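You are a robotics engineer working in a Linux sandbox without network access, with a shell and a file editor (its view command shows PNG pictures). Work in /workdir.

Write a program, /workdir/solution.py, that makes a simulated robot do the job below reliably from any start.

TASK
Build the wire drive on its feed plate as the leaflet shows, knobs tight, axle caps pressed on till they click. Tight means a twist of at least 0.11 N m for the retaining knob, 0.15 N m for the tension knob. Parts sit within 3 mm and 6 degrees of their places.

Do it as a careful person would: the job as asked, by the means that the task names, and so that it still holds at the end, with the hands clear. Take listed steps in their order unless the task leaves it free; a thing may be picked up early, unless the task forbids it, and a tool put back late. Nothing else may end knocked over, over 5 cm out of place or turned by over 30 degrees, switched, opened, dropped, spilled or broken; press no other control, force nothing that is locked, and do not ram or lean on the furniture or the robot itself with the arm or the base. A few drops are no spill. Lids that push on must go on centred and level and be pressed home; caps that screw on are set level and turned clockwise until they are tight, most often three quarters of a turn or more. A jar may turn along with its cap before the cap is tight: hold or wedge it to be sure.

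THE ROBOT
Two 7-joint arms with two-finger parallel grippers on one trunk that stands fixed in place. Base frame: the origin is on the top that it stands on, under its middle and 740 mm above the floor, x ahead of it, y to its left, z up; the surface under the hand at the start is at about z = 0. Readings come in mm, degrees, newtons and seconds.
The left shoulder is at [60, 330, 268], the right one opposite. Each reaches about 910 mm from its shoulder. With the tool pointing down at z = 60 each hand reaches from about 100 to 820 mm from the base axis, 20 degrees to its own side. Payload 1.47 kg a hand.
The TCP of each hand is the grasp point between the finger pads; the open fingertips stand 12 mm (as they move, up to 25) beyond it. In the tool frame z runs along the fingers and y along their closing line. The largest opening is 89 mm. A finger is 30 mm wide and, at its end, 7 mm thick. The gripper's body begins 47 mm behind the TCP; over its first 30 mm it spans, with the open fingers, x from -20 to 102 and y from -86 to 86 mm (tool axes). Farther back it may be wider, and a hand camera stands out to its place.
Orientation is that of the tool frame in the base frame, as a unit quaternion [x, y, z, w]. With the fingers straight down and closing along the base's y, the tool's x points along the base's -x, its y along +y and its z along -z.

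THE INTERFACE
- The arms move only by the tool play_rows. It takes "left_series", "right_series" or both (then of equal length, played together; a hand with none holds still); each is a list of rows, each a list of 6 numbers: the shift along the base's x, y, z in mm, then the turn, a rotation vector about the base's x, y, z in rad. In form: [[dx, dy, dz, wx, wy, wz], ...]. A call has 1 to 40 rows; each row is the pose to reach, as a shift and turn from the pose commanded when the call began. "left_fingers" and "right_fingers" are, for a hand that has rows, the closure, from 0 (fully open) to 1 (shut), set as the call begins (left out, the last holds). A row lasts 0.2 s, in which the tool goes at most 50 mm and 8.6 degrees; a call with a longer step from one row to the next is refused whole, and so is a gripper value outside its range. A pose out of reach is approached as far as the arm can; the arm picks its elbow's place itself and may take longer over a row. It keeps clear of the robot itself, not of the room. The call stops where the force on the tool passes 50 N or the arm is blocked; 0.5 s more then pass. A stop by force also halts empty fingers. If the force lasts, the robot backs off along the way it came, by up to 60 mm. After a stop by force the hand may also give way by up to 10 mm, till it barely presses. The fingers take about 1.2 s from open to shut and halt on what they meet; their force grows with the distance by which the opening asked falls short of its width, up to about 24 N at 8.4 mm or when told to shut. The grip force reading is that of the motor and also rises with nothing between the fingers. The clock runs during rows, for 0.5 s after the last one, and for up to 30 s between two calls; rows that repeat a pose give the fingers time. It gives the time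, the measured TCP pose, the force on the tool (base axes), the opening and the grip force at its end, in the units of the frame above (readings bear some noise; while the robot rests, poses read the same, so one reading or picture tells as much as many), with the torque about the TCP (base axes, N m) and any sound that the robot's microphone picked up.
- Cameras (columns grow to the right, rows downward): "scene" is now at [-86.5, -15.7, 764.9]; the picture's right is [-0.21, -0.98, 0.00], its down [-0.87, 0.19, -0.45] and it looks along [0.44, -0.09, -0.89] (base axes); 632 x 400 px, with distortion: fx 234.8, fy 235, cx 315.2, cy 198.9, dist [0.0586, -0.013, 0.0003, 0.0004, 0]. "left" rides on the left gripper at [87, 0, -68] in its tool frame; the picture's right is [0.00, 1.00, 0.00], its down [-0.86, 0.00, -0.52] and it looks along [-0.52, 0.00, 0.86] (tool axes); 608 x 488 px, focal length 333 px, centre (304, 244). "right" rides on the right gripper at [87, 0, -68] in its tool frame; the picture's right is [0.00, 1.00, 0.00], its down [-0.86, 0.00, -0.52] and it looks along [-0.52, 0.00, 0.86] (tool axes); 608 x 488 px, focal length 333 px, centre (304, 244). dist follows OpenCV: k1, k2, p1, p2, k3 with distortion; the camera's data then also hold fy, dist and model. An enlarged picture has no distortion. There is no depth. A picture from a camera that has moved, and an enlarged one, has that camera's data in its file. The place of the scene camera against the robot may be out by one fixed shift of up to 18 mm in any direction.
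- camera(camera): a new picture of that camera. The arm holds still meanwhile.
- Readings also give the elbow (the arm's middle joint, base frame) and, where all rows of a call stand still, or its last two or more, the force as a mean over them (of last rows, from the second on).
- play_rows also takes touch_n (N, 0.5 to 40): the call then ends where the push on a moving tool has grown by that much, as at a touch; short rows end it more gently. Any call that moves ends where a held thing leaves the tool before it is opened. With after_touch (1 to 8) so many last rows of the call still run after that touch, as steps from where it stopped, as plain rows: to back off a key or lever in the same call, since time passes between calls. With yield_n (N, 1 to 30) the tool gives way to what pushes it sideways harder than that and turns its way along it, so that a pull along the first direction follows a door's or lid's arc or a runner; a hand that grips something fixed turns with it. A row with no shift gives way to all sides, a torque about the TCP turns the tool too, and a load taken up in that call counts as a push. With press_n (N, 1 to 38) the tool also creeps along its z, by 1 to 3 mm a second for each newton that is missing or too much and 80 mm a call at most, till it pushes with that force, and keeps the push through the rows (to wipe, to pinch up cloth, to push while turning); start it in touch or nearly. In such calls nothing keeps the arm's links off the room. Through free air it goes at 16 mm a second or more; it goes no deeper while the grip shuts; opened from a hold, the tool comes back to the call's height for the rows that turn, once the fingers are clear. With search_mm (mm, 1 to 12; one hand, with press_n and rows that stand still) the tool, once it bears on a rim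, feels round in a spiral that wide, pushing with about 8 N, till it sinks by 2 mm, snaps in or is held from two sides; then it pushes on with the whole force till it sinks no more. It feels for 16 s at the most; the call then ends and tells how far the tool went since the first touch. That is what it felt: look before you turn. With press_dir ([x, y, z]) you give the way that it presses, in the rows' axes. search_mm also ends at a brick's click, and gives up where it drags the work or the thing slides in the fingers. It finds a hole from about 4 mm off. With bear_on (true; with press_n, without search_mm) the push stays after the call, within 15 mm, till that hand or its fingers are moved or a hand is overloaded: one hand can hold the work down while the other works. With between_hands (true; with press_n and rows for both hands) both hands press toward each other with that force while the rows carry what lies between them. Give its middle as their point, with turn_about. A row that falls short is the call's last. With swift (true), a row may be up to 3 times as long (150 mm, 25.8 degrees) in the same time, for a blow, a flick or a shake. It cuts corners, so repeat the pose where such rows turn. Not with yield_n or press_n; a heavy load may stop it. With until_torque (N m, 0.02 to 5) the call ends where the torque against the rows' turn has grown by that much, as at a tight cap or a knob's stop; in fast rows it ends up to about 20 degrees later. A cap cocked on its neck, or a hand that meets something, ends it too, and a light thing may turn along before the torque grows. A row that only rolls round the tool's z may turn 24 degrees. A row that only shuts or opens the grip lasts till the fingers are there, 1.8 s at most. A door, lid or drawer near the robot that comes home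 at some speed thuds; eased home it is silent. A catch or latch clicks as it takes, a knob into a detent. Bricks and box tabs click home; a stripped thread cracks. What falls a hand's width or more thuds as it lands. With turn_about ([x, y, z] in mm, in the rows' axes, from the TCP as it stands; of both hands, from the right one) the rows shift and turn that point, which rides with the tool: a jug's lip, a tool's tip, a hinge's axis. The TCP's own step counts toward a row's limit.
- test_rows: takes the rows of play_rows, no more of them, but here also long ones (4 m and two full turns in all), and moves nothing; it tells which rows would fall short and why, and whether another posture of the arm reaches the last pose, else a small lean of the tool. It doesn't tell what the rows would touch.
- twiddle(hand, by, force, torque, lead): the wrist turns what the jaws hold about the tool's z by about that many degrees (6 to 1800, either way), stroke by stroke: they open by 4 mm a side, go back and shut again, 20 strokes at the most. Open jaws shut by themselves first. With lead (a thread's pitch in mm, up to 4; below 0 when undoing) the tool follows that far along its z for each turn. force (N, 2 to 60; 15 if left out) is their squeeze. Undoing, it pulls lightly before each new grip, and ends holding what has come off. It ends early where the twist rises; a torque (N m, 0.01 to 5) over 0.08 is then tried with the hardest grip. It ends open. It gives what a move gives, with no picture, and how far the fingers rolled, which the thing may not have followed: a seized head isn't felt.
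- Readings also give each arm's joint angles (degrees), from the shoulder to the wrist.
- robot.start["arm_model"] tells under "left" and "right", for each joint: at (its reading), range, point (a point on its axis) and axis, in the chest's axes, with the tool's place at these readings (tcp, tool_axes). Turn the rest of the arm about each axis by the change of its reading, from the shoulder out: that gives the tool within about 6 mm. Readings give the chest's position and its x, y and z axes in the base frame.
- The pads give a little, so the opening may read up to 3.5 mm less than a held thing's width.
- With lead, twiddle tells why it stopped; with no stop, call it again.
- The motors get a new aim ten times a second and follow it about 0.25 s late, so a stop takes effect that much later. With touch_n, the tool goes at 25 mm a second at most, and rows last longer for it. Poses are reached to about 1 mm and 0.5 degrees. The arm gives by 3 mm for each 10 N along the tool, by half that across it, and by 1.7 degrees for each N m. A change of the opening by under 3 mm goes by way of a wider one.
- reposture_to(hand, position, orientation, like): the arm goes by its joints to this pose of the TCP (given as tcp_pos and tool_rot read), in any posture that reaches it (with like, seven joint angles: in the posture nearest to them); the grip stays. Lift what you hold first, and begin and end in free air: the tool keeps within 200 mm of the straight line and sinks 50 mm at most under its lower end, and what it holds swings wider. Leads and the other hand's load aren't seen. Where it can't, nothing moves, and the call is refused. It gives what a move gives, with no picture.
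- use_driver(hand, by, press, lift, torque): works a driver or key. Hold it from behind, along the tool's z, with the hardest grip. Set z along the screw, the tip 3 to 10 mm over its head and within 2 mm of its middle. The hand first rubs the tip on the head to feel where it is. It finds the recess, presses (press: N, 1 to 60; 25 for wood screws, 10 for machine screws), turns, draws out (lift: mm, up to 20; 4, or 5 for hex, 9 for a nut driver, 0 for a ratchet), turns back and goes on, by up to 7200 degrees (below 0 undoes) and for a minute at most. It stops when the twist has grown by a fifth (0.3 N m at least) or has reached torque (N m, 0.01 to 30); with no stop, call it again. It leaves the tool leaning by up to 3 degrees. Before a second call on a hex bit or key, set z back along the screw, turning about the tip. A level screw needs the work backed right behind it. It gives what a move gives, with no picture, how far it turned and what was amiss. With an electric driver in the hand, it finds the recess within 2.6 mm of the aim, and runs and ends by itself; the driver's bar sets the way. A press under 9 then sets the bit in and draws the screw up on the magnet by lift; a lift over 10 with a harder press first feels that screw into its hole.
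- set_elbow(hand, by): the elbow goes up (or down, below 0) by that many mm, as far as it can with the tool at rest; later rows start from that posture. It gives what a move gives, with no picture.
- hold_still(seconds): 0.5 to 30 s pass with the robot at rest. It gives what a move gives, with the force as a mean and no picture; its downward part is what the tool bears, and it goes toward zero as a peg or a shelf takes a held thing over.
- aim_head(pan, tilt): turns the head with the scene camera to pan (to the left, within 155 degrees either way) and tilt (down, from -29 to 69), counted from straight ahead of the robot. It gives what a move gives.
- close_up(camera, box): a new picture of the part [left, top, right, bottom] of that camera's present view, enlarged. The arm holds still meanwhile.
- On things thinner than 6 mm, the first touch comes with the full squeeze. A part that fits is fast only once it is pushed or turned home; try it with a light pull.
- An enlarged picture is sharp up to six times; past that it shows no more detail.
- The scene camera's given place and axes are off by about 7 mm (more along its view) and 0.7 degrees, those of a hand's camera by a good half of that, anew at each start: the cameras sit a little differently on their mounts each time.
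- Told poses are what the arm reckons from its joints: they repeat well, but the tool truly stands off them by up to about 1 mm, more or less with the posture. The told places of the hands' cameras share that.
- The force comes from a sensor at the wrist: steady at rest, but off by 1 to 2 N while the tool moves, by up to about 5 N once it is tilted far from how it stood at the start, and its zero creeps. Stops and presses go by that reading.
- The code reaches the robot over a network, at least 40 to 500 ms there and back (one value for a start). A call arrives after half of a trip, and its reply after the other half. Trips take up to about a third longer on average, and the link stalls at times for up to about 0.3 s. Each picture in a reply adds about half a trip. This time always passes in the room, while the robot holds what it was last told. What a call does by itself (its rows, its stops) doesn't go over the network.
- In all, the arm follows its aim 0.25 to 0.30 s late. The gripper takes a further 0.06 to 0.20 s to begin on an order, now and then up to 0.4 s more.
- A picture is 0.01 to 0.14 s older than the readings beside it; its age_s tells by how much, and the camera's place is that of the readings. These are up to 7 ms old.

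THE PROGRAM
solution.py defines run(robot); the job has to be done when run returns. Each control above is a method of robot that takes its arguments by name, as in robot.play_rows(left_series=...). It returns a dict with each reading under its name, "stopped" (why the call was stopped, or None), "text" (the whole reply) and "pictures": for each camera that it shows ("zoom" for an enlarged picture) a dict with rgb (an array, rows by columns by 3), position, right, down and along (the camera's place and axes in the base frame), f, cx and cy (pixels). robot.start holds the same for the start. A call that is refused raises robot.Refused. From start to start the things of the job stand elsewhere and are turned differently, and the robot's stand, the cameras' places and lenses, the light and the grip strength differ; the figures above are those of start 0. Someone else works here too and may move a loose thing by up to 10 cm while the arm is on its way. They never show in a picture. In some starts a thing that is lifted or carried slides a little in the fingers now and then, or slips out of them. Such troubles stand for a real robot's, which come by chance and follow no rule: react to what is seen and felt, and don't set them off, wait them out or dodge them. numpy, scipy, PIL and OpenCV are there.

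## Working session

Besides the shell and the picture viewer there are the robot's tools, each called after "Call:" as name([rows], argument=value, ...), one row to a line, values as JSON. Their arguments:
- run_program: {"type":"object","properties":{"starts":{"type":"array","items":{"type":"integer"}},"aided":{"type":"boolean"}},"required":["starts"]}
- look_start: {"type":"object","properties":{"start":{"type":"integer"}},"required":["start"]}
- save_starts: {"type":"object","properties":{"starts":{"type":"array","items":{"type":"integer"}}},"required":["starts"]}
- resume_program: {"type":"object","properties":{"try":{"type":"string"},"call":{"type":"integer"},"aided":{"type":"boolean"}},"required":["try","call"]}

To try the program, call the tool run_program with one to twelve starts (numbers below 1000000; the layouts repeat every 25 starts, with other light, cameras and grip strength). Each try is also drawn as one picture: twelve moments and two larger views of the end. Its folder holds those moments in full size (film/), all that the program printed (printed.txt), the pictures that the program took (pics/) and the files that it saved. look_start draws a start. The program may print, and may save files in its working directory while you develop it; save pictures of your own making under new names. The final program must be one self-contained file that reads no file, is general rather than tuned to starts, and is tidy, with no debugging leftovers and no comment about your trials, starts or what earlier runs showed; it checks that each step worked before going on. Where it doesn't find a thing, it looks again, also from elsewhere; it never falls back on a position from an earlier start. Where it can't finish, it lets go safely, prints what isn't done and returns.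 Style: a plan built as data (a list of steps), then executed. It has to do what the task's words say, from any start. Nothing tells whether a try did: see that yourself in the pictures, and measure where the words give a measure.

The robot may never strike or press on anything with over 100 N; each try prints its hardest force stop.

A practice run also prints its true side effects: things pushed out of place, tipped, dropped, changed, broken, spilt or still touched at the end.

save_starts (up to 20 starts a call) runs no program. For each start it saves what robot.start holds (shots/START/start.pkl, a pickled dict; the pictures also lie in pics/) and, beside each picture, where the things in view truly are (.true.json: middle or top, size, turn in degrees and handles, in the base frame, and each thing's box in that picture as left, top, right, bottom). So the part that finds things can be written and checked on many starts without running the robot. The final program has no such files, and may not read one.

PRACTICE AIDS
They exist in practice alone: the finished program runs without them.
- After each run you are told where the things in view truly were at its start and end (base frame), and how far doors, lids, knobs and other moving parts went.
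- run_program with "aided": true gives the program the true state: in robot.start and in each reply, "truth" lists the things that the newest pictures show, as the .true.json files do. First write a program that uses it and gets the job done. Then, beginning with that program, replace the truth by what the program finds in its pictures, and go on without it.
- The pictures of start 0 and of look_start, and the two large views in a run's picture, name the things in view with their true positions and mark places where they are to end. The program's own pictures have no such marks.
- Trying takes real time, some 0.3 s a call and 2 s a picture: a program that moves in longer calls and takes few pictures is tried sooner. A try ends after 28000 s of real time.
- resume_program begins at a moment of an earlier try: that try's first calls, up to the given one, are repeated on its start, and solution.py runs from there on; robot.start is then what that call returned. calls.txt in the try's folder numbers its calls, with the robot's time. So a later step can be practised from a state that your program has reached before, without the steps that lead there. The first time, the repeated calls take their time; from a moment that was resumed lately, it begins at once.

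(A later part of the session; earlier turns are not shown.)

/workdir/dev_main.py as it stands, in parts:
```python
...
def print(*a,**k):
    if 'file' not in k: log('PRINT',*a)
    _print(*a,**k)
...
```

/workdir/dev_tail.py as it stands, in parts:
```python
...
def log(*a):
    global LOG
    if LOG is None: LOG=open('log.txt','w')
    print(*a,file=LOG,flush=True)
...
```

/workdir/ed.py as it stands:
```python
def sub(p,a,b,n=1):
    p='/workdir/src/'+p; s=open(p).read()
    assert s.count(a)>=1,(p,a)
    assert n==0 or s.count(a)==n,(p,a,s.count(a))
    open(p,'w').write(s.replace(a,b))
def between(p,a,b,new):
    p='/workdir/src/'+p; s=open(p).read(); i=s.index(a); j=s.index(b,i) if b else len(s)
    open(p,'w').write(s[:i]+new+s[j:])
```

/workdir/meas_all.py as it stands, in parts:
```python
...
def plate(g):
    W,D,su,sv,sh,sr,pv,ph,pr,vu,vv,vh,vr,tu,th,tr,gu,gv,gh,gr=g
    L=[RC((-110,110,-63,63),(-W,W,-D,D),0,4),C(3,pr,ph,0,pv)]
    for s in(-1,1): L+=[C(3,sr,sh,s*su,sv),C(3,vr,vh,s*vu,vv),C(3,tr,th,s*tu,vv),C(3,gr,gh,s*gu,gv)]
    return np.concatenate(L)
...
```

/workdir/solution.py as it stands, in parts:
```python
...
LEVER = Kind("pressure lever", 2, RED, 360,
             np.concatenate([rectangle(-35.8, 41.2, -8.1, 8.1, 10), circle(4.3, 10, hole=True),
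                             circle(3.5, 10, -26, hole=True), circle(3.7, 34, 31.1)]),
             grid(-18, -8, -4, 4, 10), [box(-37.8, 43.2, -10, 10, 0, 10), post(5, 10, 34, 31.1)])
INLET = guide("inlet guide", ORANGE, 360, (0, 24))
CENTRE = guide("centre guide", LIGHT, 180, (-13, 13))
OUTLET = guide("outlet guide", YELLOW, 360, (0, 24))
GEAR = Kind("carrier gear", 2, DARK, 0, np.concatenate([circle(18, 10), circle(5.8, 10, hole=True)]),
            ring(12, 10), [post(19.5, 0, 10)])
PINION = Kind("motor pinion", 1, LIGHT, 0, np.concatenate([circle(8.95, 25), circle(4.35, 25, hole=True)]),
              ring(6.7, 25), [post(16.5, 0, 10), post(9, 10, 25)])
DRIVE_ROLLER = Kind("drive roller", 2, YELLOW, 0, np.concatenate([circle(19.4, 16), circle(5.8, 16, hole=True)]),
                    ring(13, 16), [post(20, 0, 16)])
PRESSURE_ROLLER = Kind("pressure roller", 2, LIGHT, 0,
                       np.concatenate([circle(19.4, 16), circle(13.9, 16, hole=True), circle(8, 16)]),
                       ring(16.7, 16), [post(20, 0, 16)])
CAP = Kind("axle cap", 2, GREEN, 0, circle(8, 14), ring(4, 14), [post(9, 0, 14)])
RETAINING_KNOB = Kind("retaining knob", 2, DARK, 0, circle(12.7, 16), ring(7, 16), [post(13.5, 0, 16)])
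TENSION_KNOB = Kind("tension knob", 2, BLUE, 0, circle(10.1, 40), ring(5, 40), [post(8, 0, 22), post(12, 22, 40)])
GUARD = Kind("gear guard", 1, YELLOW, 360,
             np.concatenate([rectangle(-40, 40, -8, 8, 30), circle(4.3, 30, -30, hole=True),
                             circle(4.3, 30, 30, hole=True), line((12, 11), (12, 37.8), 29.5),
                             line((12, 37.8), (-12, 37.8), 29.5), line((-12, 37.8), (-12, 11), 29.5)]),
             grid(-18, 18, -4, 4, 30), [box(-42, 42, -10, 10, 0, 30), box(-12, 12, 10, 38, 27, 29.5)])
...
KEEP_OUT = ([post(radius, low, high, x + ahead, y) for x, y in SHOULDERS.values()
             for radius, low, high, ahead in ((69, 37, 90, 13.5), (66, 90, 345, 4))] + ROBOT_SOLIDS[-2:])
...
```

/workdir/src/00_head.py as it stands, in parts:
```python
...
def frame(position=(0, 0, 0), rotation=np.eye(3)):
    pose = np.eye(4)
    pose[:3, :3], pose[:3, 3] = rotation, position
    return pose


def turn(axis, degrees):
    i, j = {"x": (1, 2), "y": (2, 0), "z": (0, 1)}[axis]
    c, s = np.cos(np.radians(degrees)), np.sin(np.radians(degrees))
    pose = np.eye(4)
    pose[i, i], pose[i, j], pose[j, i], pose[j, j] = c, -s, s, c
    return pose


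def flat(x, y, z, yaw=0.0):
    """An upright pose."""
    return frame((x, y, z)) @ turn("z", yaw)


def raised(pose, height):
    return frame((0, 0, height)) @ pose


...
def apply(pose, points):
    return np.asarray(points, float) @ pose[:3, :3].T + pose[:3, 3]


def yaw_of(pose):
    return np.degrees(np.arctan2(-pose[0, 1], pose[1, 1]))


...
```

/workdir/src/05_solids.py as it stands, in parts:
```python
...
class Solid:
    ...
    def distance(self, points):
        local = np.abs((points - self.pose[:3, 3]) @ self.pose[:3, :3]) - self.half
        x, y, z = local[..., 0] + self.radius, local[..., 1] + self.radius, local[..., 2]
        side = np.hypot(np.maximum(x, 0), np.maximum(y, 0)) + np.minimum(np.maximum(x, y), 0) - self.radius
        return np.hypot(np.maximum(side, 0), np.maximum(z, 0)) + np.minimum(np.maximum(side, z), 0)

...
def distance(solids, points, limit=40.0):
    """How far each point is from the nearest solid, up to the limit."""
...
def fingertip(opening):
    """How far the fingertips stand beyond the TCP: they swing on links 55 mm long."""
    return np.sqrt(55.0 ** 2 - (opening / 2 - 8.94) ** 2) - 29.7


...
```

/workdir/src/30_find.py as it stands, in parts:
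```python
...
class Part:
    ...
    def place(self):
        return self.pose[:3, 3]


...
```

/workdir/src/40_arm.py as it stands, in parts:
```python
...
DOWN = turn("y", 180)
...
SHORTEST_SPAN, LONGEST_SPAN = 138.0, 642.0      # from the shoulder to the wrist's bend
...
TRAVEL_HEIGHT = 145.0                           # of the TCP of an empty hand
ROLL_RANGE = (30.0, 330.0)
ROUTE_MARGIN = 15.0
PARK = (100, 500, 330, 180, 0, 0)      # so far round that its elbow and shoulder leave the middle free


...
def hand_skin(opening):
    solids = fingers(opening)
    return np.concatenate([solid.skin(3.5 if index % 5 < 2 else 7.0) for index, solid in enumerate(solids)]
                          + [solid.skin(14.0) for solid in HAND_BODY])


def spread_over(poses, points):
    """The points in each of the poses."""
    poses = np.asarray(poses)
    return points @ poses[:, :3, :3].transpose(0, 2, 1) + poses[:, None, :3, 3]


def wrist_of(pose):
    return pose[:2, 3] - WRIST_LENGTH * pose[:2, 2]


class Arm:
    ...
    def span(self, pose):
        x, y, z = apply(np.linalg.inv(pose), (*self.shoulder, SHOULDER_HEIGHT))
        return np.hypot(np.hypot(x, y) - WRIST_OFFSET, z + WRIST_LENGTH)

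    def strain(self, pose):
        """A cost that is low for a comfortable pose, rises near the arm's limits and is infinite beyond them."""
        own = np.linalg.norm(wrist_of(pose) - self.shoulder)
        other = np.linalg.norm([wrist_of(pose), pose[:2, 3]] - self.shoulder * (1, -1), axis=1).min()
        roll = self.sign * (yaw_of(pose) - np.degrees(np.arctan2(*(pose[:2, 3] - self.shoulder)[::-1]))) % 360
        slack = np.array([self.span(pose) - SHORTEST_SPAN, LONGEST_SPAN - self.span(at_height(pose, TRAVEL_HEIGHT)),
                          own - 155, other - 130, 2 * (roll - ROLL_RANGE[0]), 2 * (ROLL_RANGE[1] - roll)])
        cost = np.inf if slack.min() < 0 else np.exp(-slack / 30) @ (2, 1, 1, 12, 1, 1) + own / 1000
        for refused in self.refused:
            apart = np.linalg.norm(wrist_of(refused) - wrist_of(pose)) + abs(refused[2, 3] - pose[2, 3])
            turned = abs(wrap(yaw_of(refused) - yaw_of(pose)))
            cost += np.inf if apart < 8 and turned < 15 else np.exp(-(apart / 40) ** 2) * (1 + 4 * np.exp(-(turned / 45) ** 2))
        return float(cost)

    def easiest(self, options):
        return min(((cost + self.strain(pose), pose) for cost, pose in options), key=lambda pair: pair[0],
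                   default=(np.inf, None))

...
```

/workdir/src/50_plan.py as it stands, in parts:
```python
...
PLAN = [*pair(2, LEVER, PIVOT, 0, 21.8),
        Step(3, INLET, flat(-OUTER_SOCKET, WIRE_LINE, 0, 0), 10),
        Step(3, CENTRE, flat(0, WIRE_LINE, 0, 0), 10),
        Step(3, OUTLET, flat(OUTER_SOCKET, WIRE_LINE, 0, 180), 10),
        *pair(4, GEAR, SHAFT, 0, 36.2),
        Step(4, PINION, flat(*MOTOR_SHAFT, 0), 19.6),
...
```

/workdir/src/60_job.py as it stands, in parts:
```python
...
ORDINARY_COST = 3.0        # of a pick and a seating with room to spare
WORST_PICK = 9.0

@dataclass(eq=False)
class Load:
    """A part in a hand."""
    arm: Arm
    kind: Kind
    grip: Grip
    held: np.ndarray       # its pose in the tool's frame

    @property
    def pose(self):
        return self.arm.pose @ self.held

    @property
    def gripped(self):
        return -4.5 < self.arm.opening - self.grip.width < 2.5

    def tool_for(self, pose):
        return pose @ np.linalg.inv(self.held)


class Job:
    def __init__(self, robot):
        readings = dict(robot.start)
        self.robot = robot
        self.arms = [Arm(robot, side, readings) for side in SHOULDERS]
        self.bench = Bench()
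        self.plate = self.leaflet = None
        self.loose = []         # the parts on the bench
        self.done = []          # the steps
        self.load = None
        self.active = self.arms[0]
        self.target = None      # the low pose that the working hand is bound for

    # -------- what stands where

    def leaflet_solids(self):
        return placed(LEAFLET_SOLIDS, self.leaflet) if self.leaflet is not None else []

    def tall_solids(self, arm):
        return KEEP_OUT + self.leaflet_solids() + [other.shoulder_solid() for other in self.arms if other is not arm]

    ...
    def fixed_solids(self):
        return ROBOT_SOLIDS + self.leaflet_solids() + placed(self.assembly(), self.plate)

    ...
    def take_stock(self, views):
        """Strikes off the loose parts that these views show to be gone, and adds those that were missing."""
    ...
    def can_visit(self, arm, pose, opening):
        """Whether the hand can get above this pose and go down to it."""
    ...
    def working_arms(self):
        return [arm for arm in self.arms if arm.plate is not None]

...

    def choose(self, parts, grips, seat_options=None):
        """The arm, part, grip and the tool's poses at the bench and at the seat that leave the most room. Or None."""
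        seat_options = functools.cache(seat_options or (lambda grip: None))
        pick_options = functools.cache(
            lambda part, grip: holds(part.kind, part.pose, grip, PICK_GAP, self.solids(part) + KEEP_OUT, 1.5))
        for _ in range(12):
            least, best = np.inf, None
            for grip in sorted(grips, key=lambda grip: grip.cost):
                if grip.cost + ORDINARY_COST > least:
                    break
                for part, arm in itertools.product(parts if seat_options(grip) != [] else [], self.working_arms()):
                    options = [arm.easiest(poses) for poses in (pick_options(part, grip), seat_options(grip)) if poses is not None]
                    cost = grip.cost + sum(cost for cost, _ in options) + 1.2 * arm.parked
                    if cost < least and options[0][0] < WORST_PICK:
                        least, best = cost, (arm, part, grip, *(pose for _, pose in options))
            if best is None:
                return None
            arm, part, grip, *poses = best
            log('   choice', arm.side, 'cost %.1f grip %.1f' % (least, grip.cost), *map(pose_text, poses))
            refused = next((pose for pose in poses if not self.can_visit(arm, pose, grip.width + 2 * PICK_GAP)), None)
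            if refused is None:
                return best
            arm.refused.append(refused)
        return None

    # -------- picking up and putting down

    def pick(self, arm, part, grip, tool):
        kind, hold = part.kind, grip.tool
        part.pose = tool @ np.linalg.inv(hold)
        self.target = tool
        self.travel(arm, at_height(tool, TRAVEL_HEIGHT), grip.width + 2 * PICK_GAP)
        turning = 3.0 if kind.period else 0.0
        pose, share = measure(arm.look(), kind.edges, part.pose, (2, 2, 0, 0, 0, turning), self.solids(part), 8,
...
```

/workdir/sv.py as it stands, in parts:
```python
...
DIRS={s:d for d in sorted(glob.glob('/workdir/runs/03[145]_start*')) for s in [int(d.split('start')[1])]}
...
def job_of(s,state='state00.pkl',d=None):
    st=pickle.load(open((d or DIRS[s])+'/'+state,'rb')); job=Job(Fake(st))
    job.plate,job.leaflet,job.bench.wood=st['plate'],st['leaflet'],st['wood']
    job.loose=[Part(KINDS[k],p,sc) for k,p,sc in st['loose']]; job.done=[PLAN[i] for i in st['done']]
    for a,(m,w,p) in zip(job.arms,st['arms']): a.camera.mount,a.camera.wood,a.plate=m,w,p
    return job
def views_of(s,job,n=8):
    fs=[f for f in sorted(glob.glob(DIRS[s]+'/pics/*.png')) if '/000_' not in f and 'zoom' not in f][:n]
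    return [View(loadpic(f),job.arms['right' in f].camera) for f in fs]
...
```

```bash
cd /workdir; python3 - <<'EOF'
from ed import *
between('45_grips.py','@dataclass(eq=False)\nclass Grip',None,'''@dataclass(eq=False)
class Grip:
    """The tool's pose in a part's frame, the part's width between the fingers, and how poor a hold that is."""
    tool: np.ndarray
    width: float
    lean: float
    gap: float             # between each finger and the part as the hand comes down
    cost: float
    firm: bool             # good for fitting the part, not only for shifting it on the bench

    @property
    def opening(self):
        return self.width + 2 * self.gap


WIDE_GAP, NARROW_GAP, RELEASE_GAP = 4.0, 2.2, 1.7
LEANS = (0, -7, 7, -14, 14, -20, 20, -26, 26, -33, 33, 45, 60)      # above 0 the camera goes up


def grips(width, place, depth, yaws=(0,), slides=(0, -5, 5, -9, 9, -13), cost=0.0):
    """Holds with the fingertips at `place`, `depth` below the top of the faces that they squeeze, or higher up."""
    found = []
    for yaw, slide, lean, rise, gap in itertools.product(yaws, slides, LEANS, (0, depth - 6), (WIDE_GAP, NARROW_GAP)):
        lift = rise + (16 + slide) * np.sin(np.radians(abs(lean)))
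        if lift < depth - 3.5 and (abs(slide) < 10 or abs(lean) >= 20):
            tool = (raised(flat(*place, yaw), lift) @ turn("y", lean) @ DOWN
                    @ frame((slide if lean < 0 else -slide, 0, -fingertip(width))))
            poorness = cost + min(abs(slide) / 9, 1) ** 2 + abs(lean) / 12 + lift / depth + 3 * (gap < WIDE_GAP)
            found.append(Grip(tool, width, lean, gap, poorness, not lean and not rise))
    return found


GUIDE_GRIPS = grips(12, (0, 0, 17), 19, (0, 180)) + grips(16, (0, 0, 24), 12, (90, 270), cost=1)
GRIPS = {LEVER: (grips(20, (19, 0, 2), 8, (0, 180), slides=(0, -5, 5))
                 + [grip for x in (3, -12, -26, 32) for grip in grips(20, (x, 0, 2), 8, (0, 180), slides=(0, -9), cost=1)]
                 + grips(10, (31.1, 0, 14), 20, range(0, 360, 30), slides=(0, -8, 8), cost=3)),
         INLET: GUIDE_GRIPS,
         CENTRE: GUIDE_GRIPS,
         OUTLET: GUIDE_GRIPS,
         GEAR: grips(39, (0, 0, 2), 8),
         PINION: grips(18, (0, 0, 13), 12),
         DRIVE_ROLLER: grips(40, (0, 0, 3), 13),
         PRESSURE_ROLLER: grips(40, (0, 0, 7.5), 8.5) + grips(40, (0, 0, 3), 13, cost=0.5),
         CAP: grips(18, (0, 0, 3), 11),
         RETAINING_KNOB: grips(27, (0, 0, 5), 11) + grips(27, (0, 0, 2), 14, slides=(0, -5, 5), cost=1),
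         TENSION_KNOB: grips(24, (0, 0, 28), 12),
         GUARD: ([grip for x in (-31, 31) for grip in grips(20, (x, 0, 12), 18, (0, 180), slides=(0,))]
                 + [grip for x in (-38, 38) for grip in grips(20, (x, 0, 12), 18, (0, 180), slides=(0,), cost=1.5)])}


def crowding(poses, opening, solids, least):
    """For each pose of the hand, a cost for coming near the solids; infinite where a gap is under `least`."""
    points, cost = spread_over(poses, hand_skin(opening)), np.zeros(len(poses))
    low, high = points.min((0, 1)), points.max((0, 1))
    for solid in solids:
        extent, middle = np.abs(solid.pose[:3, :3]) @ solid.half + 12, solid.pose[:3, 3]
        if (middle + extent > low).all() and (middle - extent < high).all():
            near = points[..., 2] < middle[2] + extent[2]
            for axis in (0, 1):
                near &= np.abs(points[..., axis] - middle[axis]) < extent[axis]
            gaps = np.full(near.shape, np.inf)
            gaps[near] = solid.distance(points[near])
            gaps = gaps.min(1)
            cost += np.where(gaps < least, np.inf, 3 * np.exp(-(np.maximum(gaps, least) - least) / 2))
    return cost


def holds(kind, pose, grip, opening, solids, least):
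    """The tool poses that give this grip on a part in this pose, each with its cost."""
    poses = [pose @ turn("z", yaw) @ grip.tool for yaw in np.arange(0, 360, kind.period or 10)]
    options = [(cost, tool) for cost, tool in zip(crowding(poses, opening, solids, least), poses) if np.isfinite(cost)]
    for rise in (15, 35) if grip.lean else ():
        if options:
            costs = crowding([drawn_back(tool, rise) for _, tool in options], opening, solids, least)
            options = list(itertools.compress(options, np.isfinite(costs)))
    return options
''')
sub('40_arm.py','''def wrist_of(pose):''','''def drawn_back(pose, rise):
    """The tool's pose so much higher on its way down, which is along the fingers unless they lean far."""
    slant = pose[:2, 2] / pose[2, 2]
    return frame((*slant * rise / max(1.0, np.linalg.norm(slant) / MAX_SLANT), rise)) @ pose


def hovering(pose, z=TRAVEL_HEIGHT):
    return drawn_back(pose, max(0.0, z - pose[2, 3]))


def wrist_of(pose):''')
sub('40_arm.py','ROUTE_MARGIN = 15.0\n','ROUTE_MARGIN = 15.0\nMAX_SLANT = 0.65\n')
between('40_arm.py','        other = np.linalg.norm([wrist_of','        for refused in self.refused','''        other = np.linalg.norm(wrist_of(pose) - self.shoulder * (1, -1))
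        roll = self.sign * (yaw_of(pose) - np.degrees(np.arctan2(*(pose[:2, 3] - self.shoulder)[::-1]))) % 360
        slack = np.array([self.span(pose) - SHORTEST_SPAN, LONGEST_SPAN - max(map(self.span, (pose, hovering(pose)))),
                          own - 155, other - 115, 2 * (roll - ROLL_RANGE[0]), 2 * (ROLL_RANGE[1] - roll)])
        cost = np.inf if slack.min() < 0 else np.exp(-slack / 30) @ (2, 1, 1, 8, 1, 1) + own / 1000
''')
between('60_job.py','    def choose(self','    # -------- picking up','''    def choose(self, parts, grips, seat_options=None):
        """The arm, part, grip and the tool's poses at the bench and at the seat that leave the most room. Or None."""
        worst = WORST_PICK if seat_options else np.inf
        seat_options = functools.cache(seat_options or (lambda grip: None))
        pick_options = functools.cache(
            lambda part, grip: holds(part.kind, part.pose, grip, grip.opening, self.solids(part) + KEEP_OUT, 1.5))
        for _ in range(15):
            least, best = np.inf, None
            for grip in sorted(grips, key=lambda grip: grip.cost):
                if grip.cost + ORDINARY_COST > least:
                    break
                for part, arm in itertools.product(parts if seat_options(grip) != [] else [], self.working_arms()):
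                    options = [arm.easiest(poses) for poses in (pick_options(part, grip), seat_options(grip)) if poses is not None]
                    cost = grip.cost + sum(cost for cost, _ in options) + 1.2 * arm.parked
                    if cost < least and options[0][0] < worst:
                        least, best = cost, (arm, part, grip, *(pose for _, pose in options))
            if best is None:
                return None
            arm, part, grip, *poses = best
            log('   choice', arm.side, 'cost %.1f grip %.1f' % (least, grip.cost), *map(pose_text, poses))
            refused = next((pose for pose in poses if not self.can_visit(arm, pose, grip.opening)), None)
            if refused is None:
                return best
            arm.refused.append(refused)
        return None

''')
EOF
cat > t_plan.py <<'EOF'
from sv import *
import time,sys,dv
LAST=[None]
def _log(*a): LAST[0]=a
dv.log=_log; dv.pose_text=lambda p:''
Arm.parked=property(lambda s:False)
Job.can_visit=lambda *a:True
def direct(job,step,parts):
    kind,solids=step.kind,job.fixed_solids()
    return job.choose(parts,[g for g in GRIPS[kind] if g.firm],lambda grip:holds(kind,job.plate@step.seat,grip,grip.width+2*RELEASE_GAP,solids,0.6))
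def desc(job,c):
    arm,part,grip,tool=c[:4]
    return '%s lean%d gap%.1f lift%.0f %s cl%.1f'%(arm.side[0],grip.lean,grip.gap,apply(grip.tool,(0,0,fingertip(grip.width)))[2],LAST[0][2],distance(job.solids(part)+KEEP_OUT,apply(tool,hand_skin(grip.opening))).min())
if __name__=='__main__':
  print({k.name:(len(g),sum(x.firm for x in g)) for k,g in GRIPS.items()})
  for s in map(int,sys.argv[1:]) if sys.argv[1:] else sorted(DIRS):
    job=job_of(s); job.loose=[]; job.take_stock(views_of(s,job)); t0=time.time(); out=[]
    for step in PLAN:
        parts=[p for p in job.loose if p.kind is step.kind]; t1=time.time()
        c=direct(job,step,parts)
        if c is None:
            c=job.choose(parts,GRIPS[step.kind])
            out.append('%s%s: %s %.0fs'%(step.kind.name,[p.place[:2].round().astype(int).tolist() for p in parts],'NONE' if c is None else 'move '+desc(job,c),time.time()-t1))
        elif float(LAST[0][2].split()[1])>7: out.append('%s direct %s'%(step.kind.name,desc(job,c)))
        job.loose.remove(c[1] if c else parts[0]); job.done.append(step)
    print(s,job.plate[:2,3].round(),'%.0fs'%(time.time()-t0),*out,sep='\n     ',flush=True)
EOF
(OMP_NUM_THREADS=1 python3 t_plan.py 1 2 3 4 5 6 7 8 9 10 > v/p1.txt 2>&1 &  OMP_NUM_THREADS=1 python3 t_plan.py 11 12 13 14 15 16 17 18 19 > v/p2.txt 2>&1; wait); cat v/p1.txt v/p2.txt | python3 -c "
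import sys,re
print(re.sub(r'\n     (\[[^a-z]*\])\n     (\d+s)',r' \1 \2',sys.stdin.read()))"
```

```text
{'pressure lever': (1608, 116), 'inlet guide': (672, 40), 'centre guide': (672, 40), 'outlet guide': (672, 40), 'carrier gear': (118, 10), 'motor pinion': (152, 10), 'drive roller': (164, 10), 'pressure roller': (288, 20), 'axle cap': (150, 10), 'retaining knob': (230, 16), 'tension knob': (152, 10), 'gear guard': (256, 16)}
1 [300. 289.] 4s
     carrier gear direct l lean0 gap4.0 lift2 cost 8.0 grip 0.0 cl33.3
     carrier gear direct l lean0 gap4.0 lift2 cost 7.8 grip 0.0 cl31.4
     motor pinion[[54, 526]]: move l lean-7 gap4.0 lift15 cost 2.2 grip 0.7 cl40.0 0s
     drive roller direct l lean0 gap4.0 lift3 cost 8.1 grip 0.0 cl15.4
     drive roller direct r lean0 gap4.0 lift3 cost 8.0 grip 0.0 cl40.0
     retaining knob[[211, 273]]: move r lean0 gap4.0 lift10 cost 6.1 grip 1.5 cl4.7 2s
2 [301.  91.] 3s
     outlet guide[[349, -27]]: NONE 1s
     carrier gear direct l lean0 gap4.0 lift2 cost 7.3 grip 0.0 cl15.5
     carrier gear direct r lean0 gap4.0 lift2 cost 7.9 grip 0.0 cl16.3
     drive roller direct l lean0 gap4.0 lift3 cost 7.7 grip 0.0 cl40.0
     drive roller direct l lean0 gap4.0 lift3 cost 8.3 grip 0.0 cl21.7
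3 [301. 190.] 5s
     carrier gear direct l lean0 gap4.0 lift2 cost 7.5 grip 0.0 cl14.2
     carrier gear direct l lean0 gap4.0 lift2 cost 7.4 grip 0.0 cl17.8
     drive roller direct r lean0 gap4.0 lift3 cost 10.0 grip 0.0 cl14.2
     drive roller[[389, 246]]: move l lean-20 gap4.0 lift8 cost 9.6 grip 3.3 cl1.5 3s
     retaining knob direct r lean0 gap4.0 lift5 cost 9.9 grip 1.0 cl4.8
4 [ 251. -160.] 4s
     carrier gear direct r lean0 gap4.0 lift2 cost 7.4 grip 0.0 cl19.9
     carrier gear direct l lean0 gap4.0 lift2 cost 15.8 grip 0.0 cl4.5
     drive roller direct r lean0 gap4.0 lift3 cost 7.7 grip 0.0 cl33.4
     drive roller direct l lean0 gap4.0 lift3 cost 7.9 grip 0.0 cl13.5
     pressure roller[[163, -389]]: move r lean-20 gap4.0 lift13 cost 4.8 grip 2.4 cl25.4 1s
     axle cap[[61, -478]]: move r lean-14 gap4.0 lift7 cost 3.6 grip 1.5 cl40.0 1s
     retaining knob[[97, 247]]: move r lean-14 gap4.0 lift9 cost 4.9 grip 1.9 cl8.2 1s
5 [302.  -9.] 2s
     carrier gear direct l lean0 gap4.0 lift2 cost 7.4 grip 0.0 cl40.0
     carrier gear direct r lean0 gap4.0 lift2 cost 7.4 grip 0.0 cl40.0
     drive roller direct l lean0 gap4.0 lift3 cost 7.6 grip 0.0 cl13.6
     drive roller direct l lean0 gap4.0 lift3 cost 12.5 grip 0.0 cl12.5
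     axle cap[[167, 345]]: move r lean-14 gap4.0 lift7 cost 4.0 grip 1.5 cl8.6 0s
6 [251. 139.] 3s
     pressure lever direct l lean0 gap2.2 lift14 cost 10.3 grip 6.8 cl1.7
     carrier gear direct r lean0 gap4.0 lift2 cost 7.6 grip 0.0 cl17.9
     carrier gear[[167, 285]]: move r lean-7 gap4.0 lift6 cost 5.1 grip 1.1 cl6.5 1s
     drive roller direct r lean0 gap4.0 lift3 cost 7.9 grip 0.0 cl40.0
     drive roller direct l lean0 gap4.0 lift3 cost 7.7 grip 0.0 cl14.0
     axle cap[[234, 404]]: move l lean-7 gap4.0 lift5 cost 2.6 grip 0.8 cl40.0 0s
     retaining knob[[71, -225]]: move l lean-14 gap4.0 lift9 cost 4.3 grip 1.5 cl10.9 1s
     tension knob[[78, 489]]: move l lean-14 gap4.0 lift32 cost 2.8 grip 1.5 cl40.0 1s
7 [250. -10.] 3s
     centre guide[[55, -64]]: move l lean-7 gap4.0 lift19 cost 1.3 grip 0.7 cl10.6 0s
     outlet guide[[350, 36]]: move l lean0 gap4.0 lift30 cost 2.0 grip 0.7 cl4.6 0s
     carrier gear direct l lean0 gap4.0 lift2 cost 7.3 grip 0.0 cl15.1
     carrier gear direct r lean0 gap4.0 lift2 cost 7.3 grip 0.0 cl40.0
     drive roller direct r lean0 gap4.0 lift3 cost 7.8 grip 0.0 cl13.3
     drive roller direct r lean0 gap4.0 lift3 cost 7.9 grip 0.0 cl27.4
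     axle cap[[96, 252]]: move r lean-20 gap4.0 lift8 cost 4.9 grip 2.6 cl6.0 1s
8 [302. 188.] 2s
     carrier gear direct l lean0 gap4.0 lift2 cost 7.6 grip 0.0 cl20.7
     carrier gear direct r lean0 gap4.0 lift2 cost 7.7 grip 0.0 cl15.7
     drive roller direct l lean0 gap4.0 lift3 cost 7.8 grip 0.0 cl24.1
     drive roller direct r lean0 gap4.0 lift3 cost 7.8 grip 0.0 cl40.0
     tension knob[[91, 480]]: move l lean-14 gap4.0 lift32 cost 3.1 grip 1.5 cl40.0 1s
9 [252.  -9.] 3s
     pressure lever[[237, 360]]: move r lean7 gap4.0 lift4 cost 3.1 grip 0.8 cl30.2 0s
     inlet guide[[396, 23]]: move l lean26 gap4.0 lift24 cost 7.0 grip 3.7 cl1.6 0s
     carrier gear direct l lean0 gap4.0 lift2 cost 7.3 grip 0.0 cl18.7
     carrier gear direct r lean0 gap4.0 lift2 cost 8.1 grip 0.0 cl24.8
     drive roller direct r lean0 gap4.0 lift3 cost 7.6 grip 0.0 cl29.0
     drive roller direct r lean0 gap4.0 lift3 cost 8.4 grip 0.0 cl28.1
     axle cap[[166, 296]]: move r lean-7 gap4.0 lift5 cost 4.4 grip 1.1 cl15.0 0s
10 [302.  -9.] 3s
     carrier gear direct l lean0 gap4.0 lift2 cost 7.6 grip 0.0 cl17.7
     carrier gear direct r lean0 gap4.0 lift2 cost 9.1 grip 0.0 cl18.4
     drive roller direct r lean0 gap4.0 lift3 cost 7.7 grip 0.0 cl22.7
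     drive roller direct l lean0 gap4.0 lift3 cost 8.8 grip 0.0 cl40.0
     pressure roller[[120, 247]]: move r lean-14 gap4.0 lift11 cost 3.8 grip 1.6 cl10.6 1s
     retaining knob[[159, 313]]: move r lean-14 gap4.0 lift9 cost 3.9 grip 1.5 cl8.0 1s
     gear guard[[522, 288]]: move l lean0 gap4.0 lift12 cost 0.4 grip 0.0 cl40.0 0s
{'pressure lever': (1608, 116), 'inlet guide': (672, 40), 'centre guide': (672, 40), 'outlet guide': (672, 40), 'carrier gear': (118, 10), 'motor pinion': (152, 10), 'drive roller': (164, 10), 'pressure roller': (288, 20), 'axle cap': (150, 10), 'retaining knob': (230, 16), 'tension knob': (152, 10), 'gear guard': (256, 16)}
11 [250.  40.] 2s
     carrier gear direct l lean0 gap4.0 lift2 cost 7.3 grip 0.0 cl40.0
     carrier gear direct l lean0 gap4.0 lift2 cost 7.5 grip 0.0 cl25.1
     drive roller direct r lean0 gap4.0 lift3 cost 7.8 grip 0.0 cl18.2
     drive roller direct r lean0 gap4.0 lift3 cost 9.4 grip 0.0 cl17.9
     pressure roller direct l lean0 gap4.0 lift8 cost 7.6 grip 1.0 cl19.8
     axle cap[[220, -399]]: move l lean7 gap4.0 lift5 cost 3.7 grip 0.8 cl19.5 0s
     gear guard direct r lean0 gap4.0 lift12 cost 8.0 grip 1.5 cl2.8
12 [301. -10.] 2s
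     carrier gear direct l lean0 gap4.0 lift2 cost 7.7 grip 0.0 cl26.9
     carrier gear direct r lean0 gap4.0 lift2 cost 9.8 grip 0.0 cl2.3
     drive roller direct l lean0 gap4.0 lift3 cost 7.7 grip 0.0 cl12.6
     drive roller direct l lean0 gap4.0 lift3 cost 8.1 grip 0.0 cl38.4
13 [301. -10.] 2s
     pressure lever[[198, -374]]: move r lean-14 gap4.0 lift6 cost 3.0 grip 1.7 cl39.4 0s
     carrier gear direct r lean0 gap4.0 lift2 cost 7.4 grip 0.0 cl40.0
     carrier gear direct r lean0 gap4.0 lift2 cost 9.7 grip 0.0 cl18.5
     drive roller direct l lean0 gap4.0 lift3 cost 7.6 grip 0.0 cl40.0
     drive roller direct r lean0 gap4.0 lift3 cost 7.7 grip 0.0 cl13.4
14 [300.  -9.] 2s
     carrier gear direct l lean0 gap4.0 lift2 cost 7.4 grip 0.0 cl16.1
     carrier gear direct l lean0 gap4.0 lift2 cost 7.4 grip 0.0 cl40.0
     drive roller direct l lean0 gap4.0 lift3 cost 8.0 grip 0.0 cl40.0
     drive roller direct r lean0 gap4.0 lift3 cost 8.5 grip 0.0 cl21.4
     axle cap direct r lean0 gap4.0 lift3 cost 7.2 grip 0.3 cl10.0
     tension knob[[222, 369]]: move r lean-7 gap4.0 lift30 cost 3.0 grip 0.7 cl29.4 0s
15 [301.  -9.] 2s
     carrier gear direct l lean0 gap4.0 lift2 cost 7.4 grip 0.0 cl40.0
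     carrier gear direct r lean0 gap4.0 lift2 cost 7.4 grip 0.0 cl12.8
     drive roller direct l lean0 gap4.0 lift3 cost 7.6 grip 0.0 cl40.0
     drive roller direct l lean0 gap4.0 lift3 cost 7.8 grip 0.0 cl13.6
16 [300.  90.] 2s
     carrier gear direct r lean0 gap4.0 lift2 cost 7.4 grip 0.0 cl34.3
     carrier gear direct r lean0 gap4.0 lift2 cost 7.5 grip 0.0 cl15.1
     drive roller direct r lean0 gap4.0 lift3 cost 8.8 grip 0.0 cl24.3
     drive roller direct l lean0 gap4.0 lift3 cost 9.2 grip 0.0 cl2.9
     axle cap[[194, 383]]: move r lean-14 gap4.0 lift7 cost 3.7 grip 1.5 cl8.2 1s
17 [301. -10.] 2s
     carrier gear direct l lean0 gap4.0 lift2 cost 7.3 grip 0.0 cl40.0
     carrier gear direct r lean0 gap4.0 lift2 cost 7.4 grip 0.0 cl8.7
     drive roller direct l lean0 gap4.0 lift3 cost 8.2 grip 0.0 cl18.9
     drive roller direct r lean0 gap4.0 lift3 cost 9.6 grip 0.0 cl18.2
18 [300. -10.] 2s
     pressure lever direct r lean0 gap4.0 lift14 cost 7.8 grip 3.0 cl20.8
     centre guide[[90, -207]]: move l lean-20 gap4.0 lift22 cost 4.1 grip 2.4 cl5.3 0s
     carrier gear direct r lean0 gap4.0 lift2 cost 7.4 grip 0.0 cl33.3
     carrier gear direct r lean0 gap4.0 lift2 cost 8.2 grip 0.0 cl36.5
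     drive roller direct l lean0 gap4.0 lift3 cost 7.6 grip 0.0 cl40.0
     drive roller direct l lean0 gap4.0 lift3 cost 8.1 grip 0.0 cl40.0
     tension knob[[240, 385]]: move l lean-7 gap4.0 lift30 cost 2.3 grip 0.7 cl40.0 0s
19 [299. 290.] 2s
     pressure lever[[168, 429]]: move l lean20 gap4.0 lift7 cost 6.4 grip 4.0 cl16.0 1s
     carrier gear direct l lean0 gap4.0 lift2 cost 7.9 grip 0.0 cl40.0
     carrier gear direct l lean0 gap4.0 lift2 cost 7.7 grip 0.0 cl31.5
     drive roller direct l lean0 gap4.0 lift3 cost 8.1 grip 0.0 cl10.1
     drive roller direct l lean0 gap4.0 lift3 cost 8.0 grip 0.0 cl40.0
```

```bash
cd /workdir; ls; wc -l src/*; cat build.sh
```

```text
__pycache__
ba0.py
build.sh
colstat.py
dev_full.py
dev_main.py
dev_tail.py
devlib.py
dv.py
ed.py
main.py
meas2.py
meas3.py
meas_all.py
meas_parts0.py
meas_plate.py
mont.py
montf.py
pics
polar_lib.py
runs
shots
solution.py
src
src_bak1
src_bak2
start0
survey2_main.py
survey_main.py
sv.py
t_cal.py
t_col.py
t_find.py
t_hard.py
t_plan.py
t_reach.py
t_seat.py
t_survey.py
t_x.py
v
x_main.py
   96 src/00_head.py
   93 src/05_solids.py
  204 src/10_vision.py
   89 src/20_parts.py
  235 src/30_find.py
  264 src/40_arm.py
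   80 src/45_grips.py
   38 src/50_plan.py
  464 src/60_job.py
 1563 total
#!/bin/bash
cd /workdir
if [ "$1" = dev ]; then cat src/*.py dev_tail.py ${2:-dev_main.py} > solution.py; else cat src/*.py > solution.py; fi
python3 -m py_compile solution.py && wc -l solution.py
```

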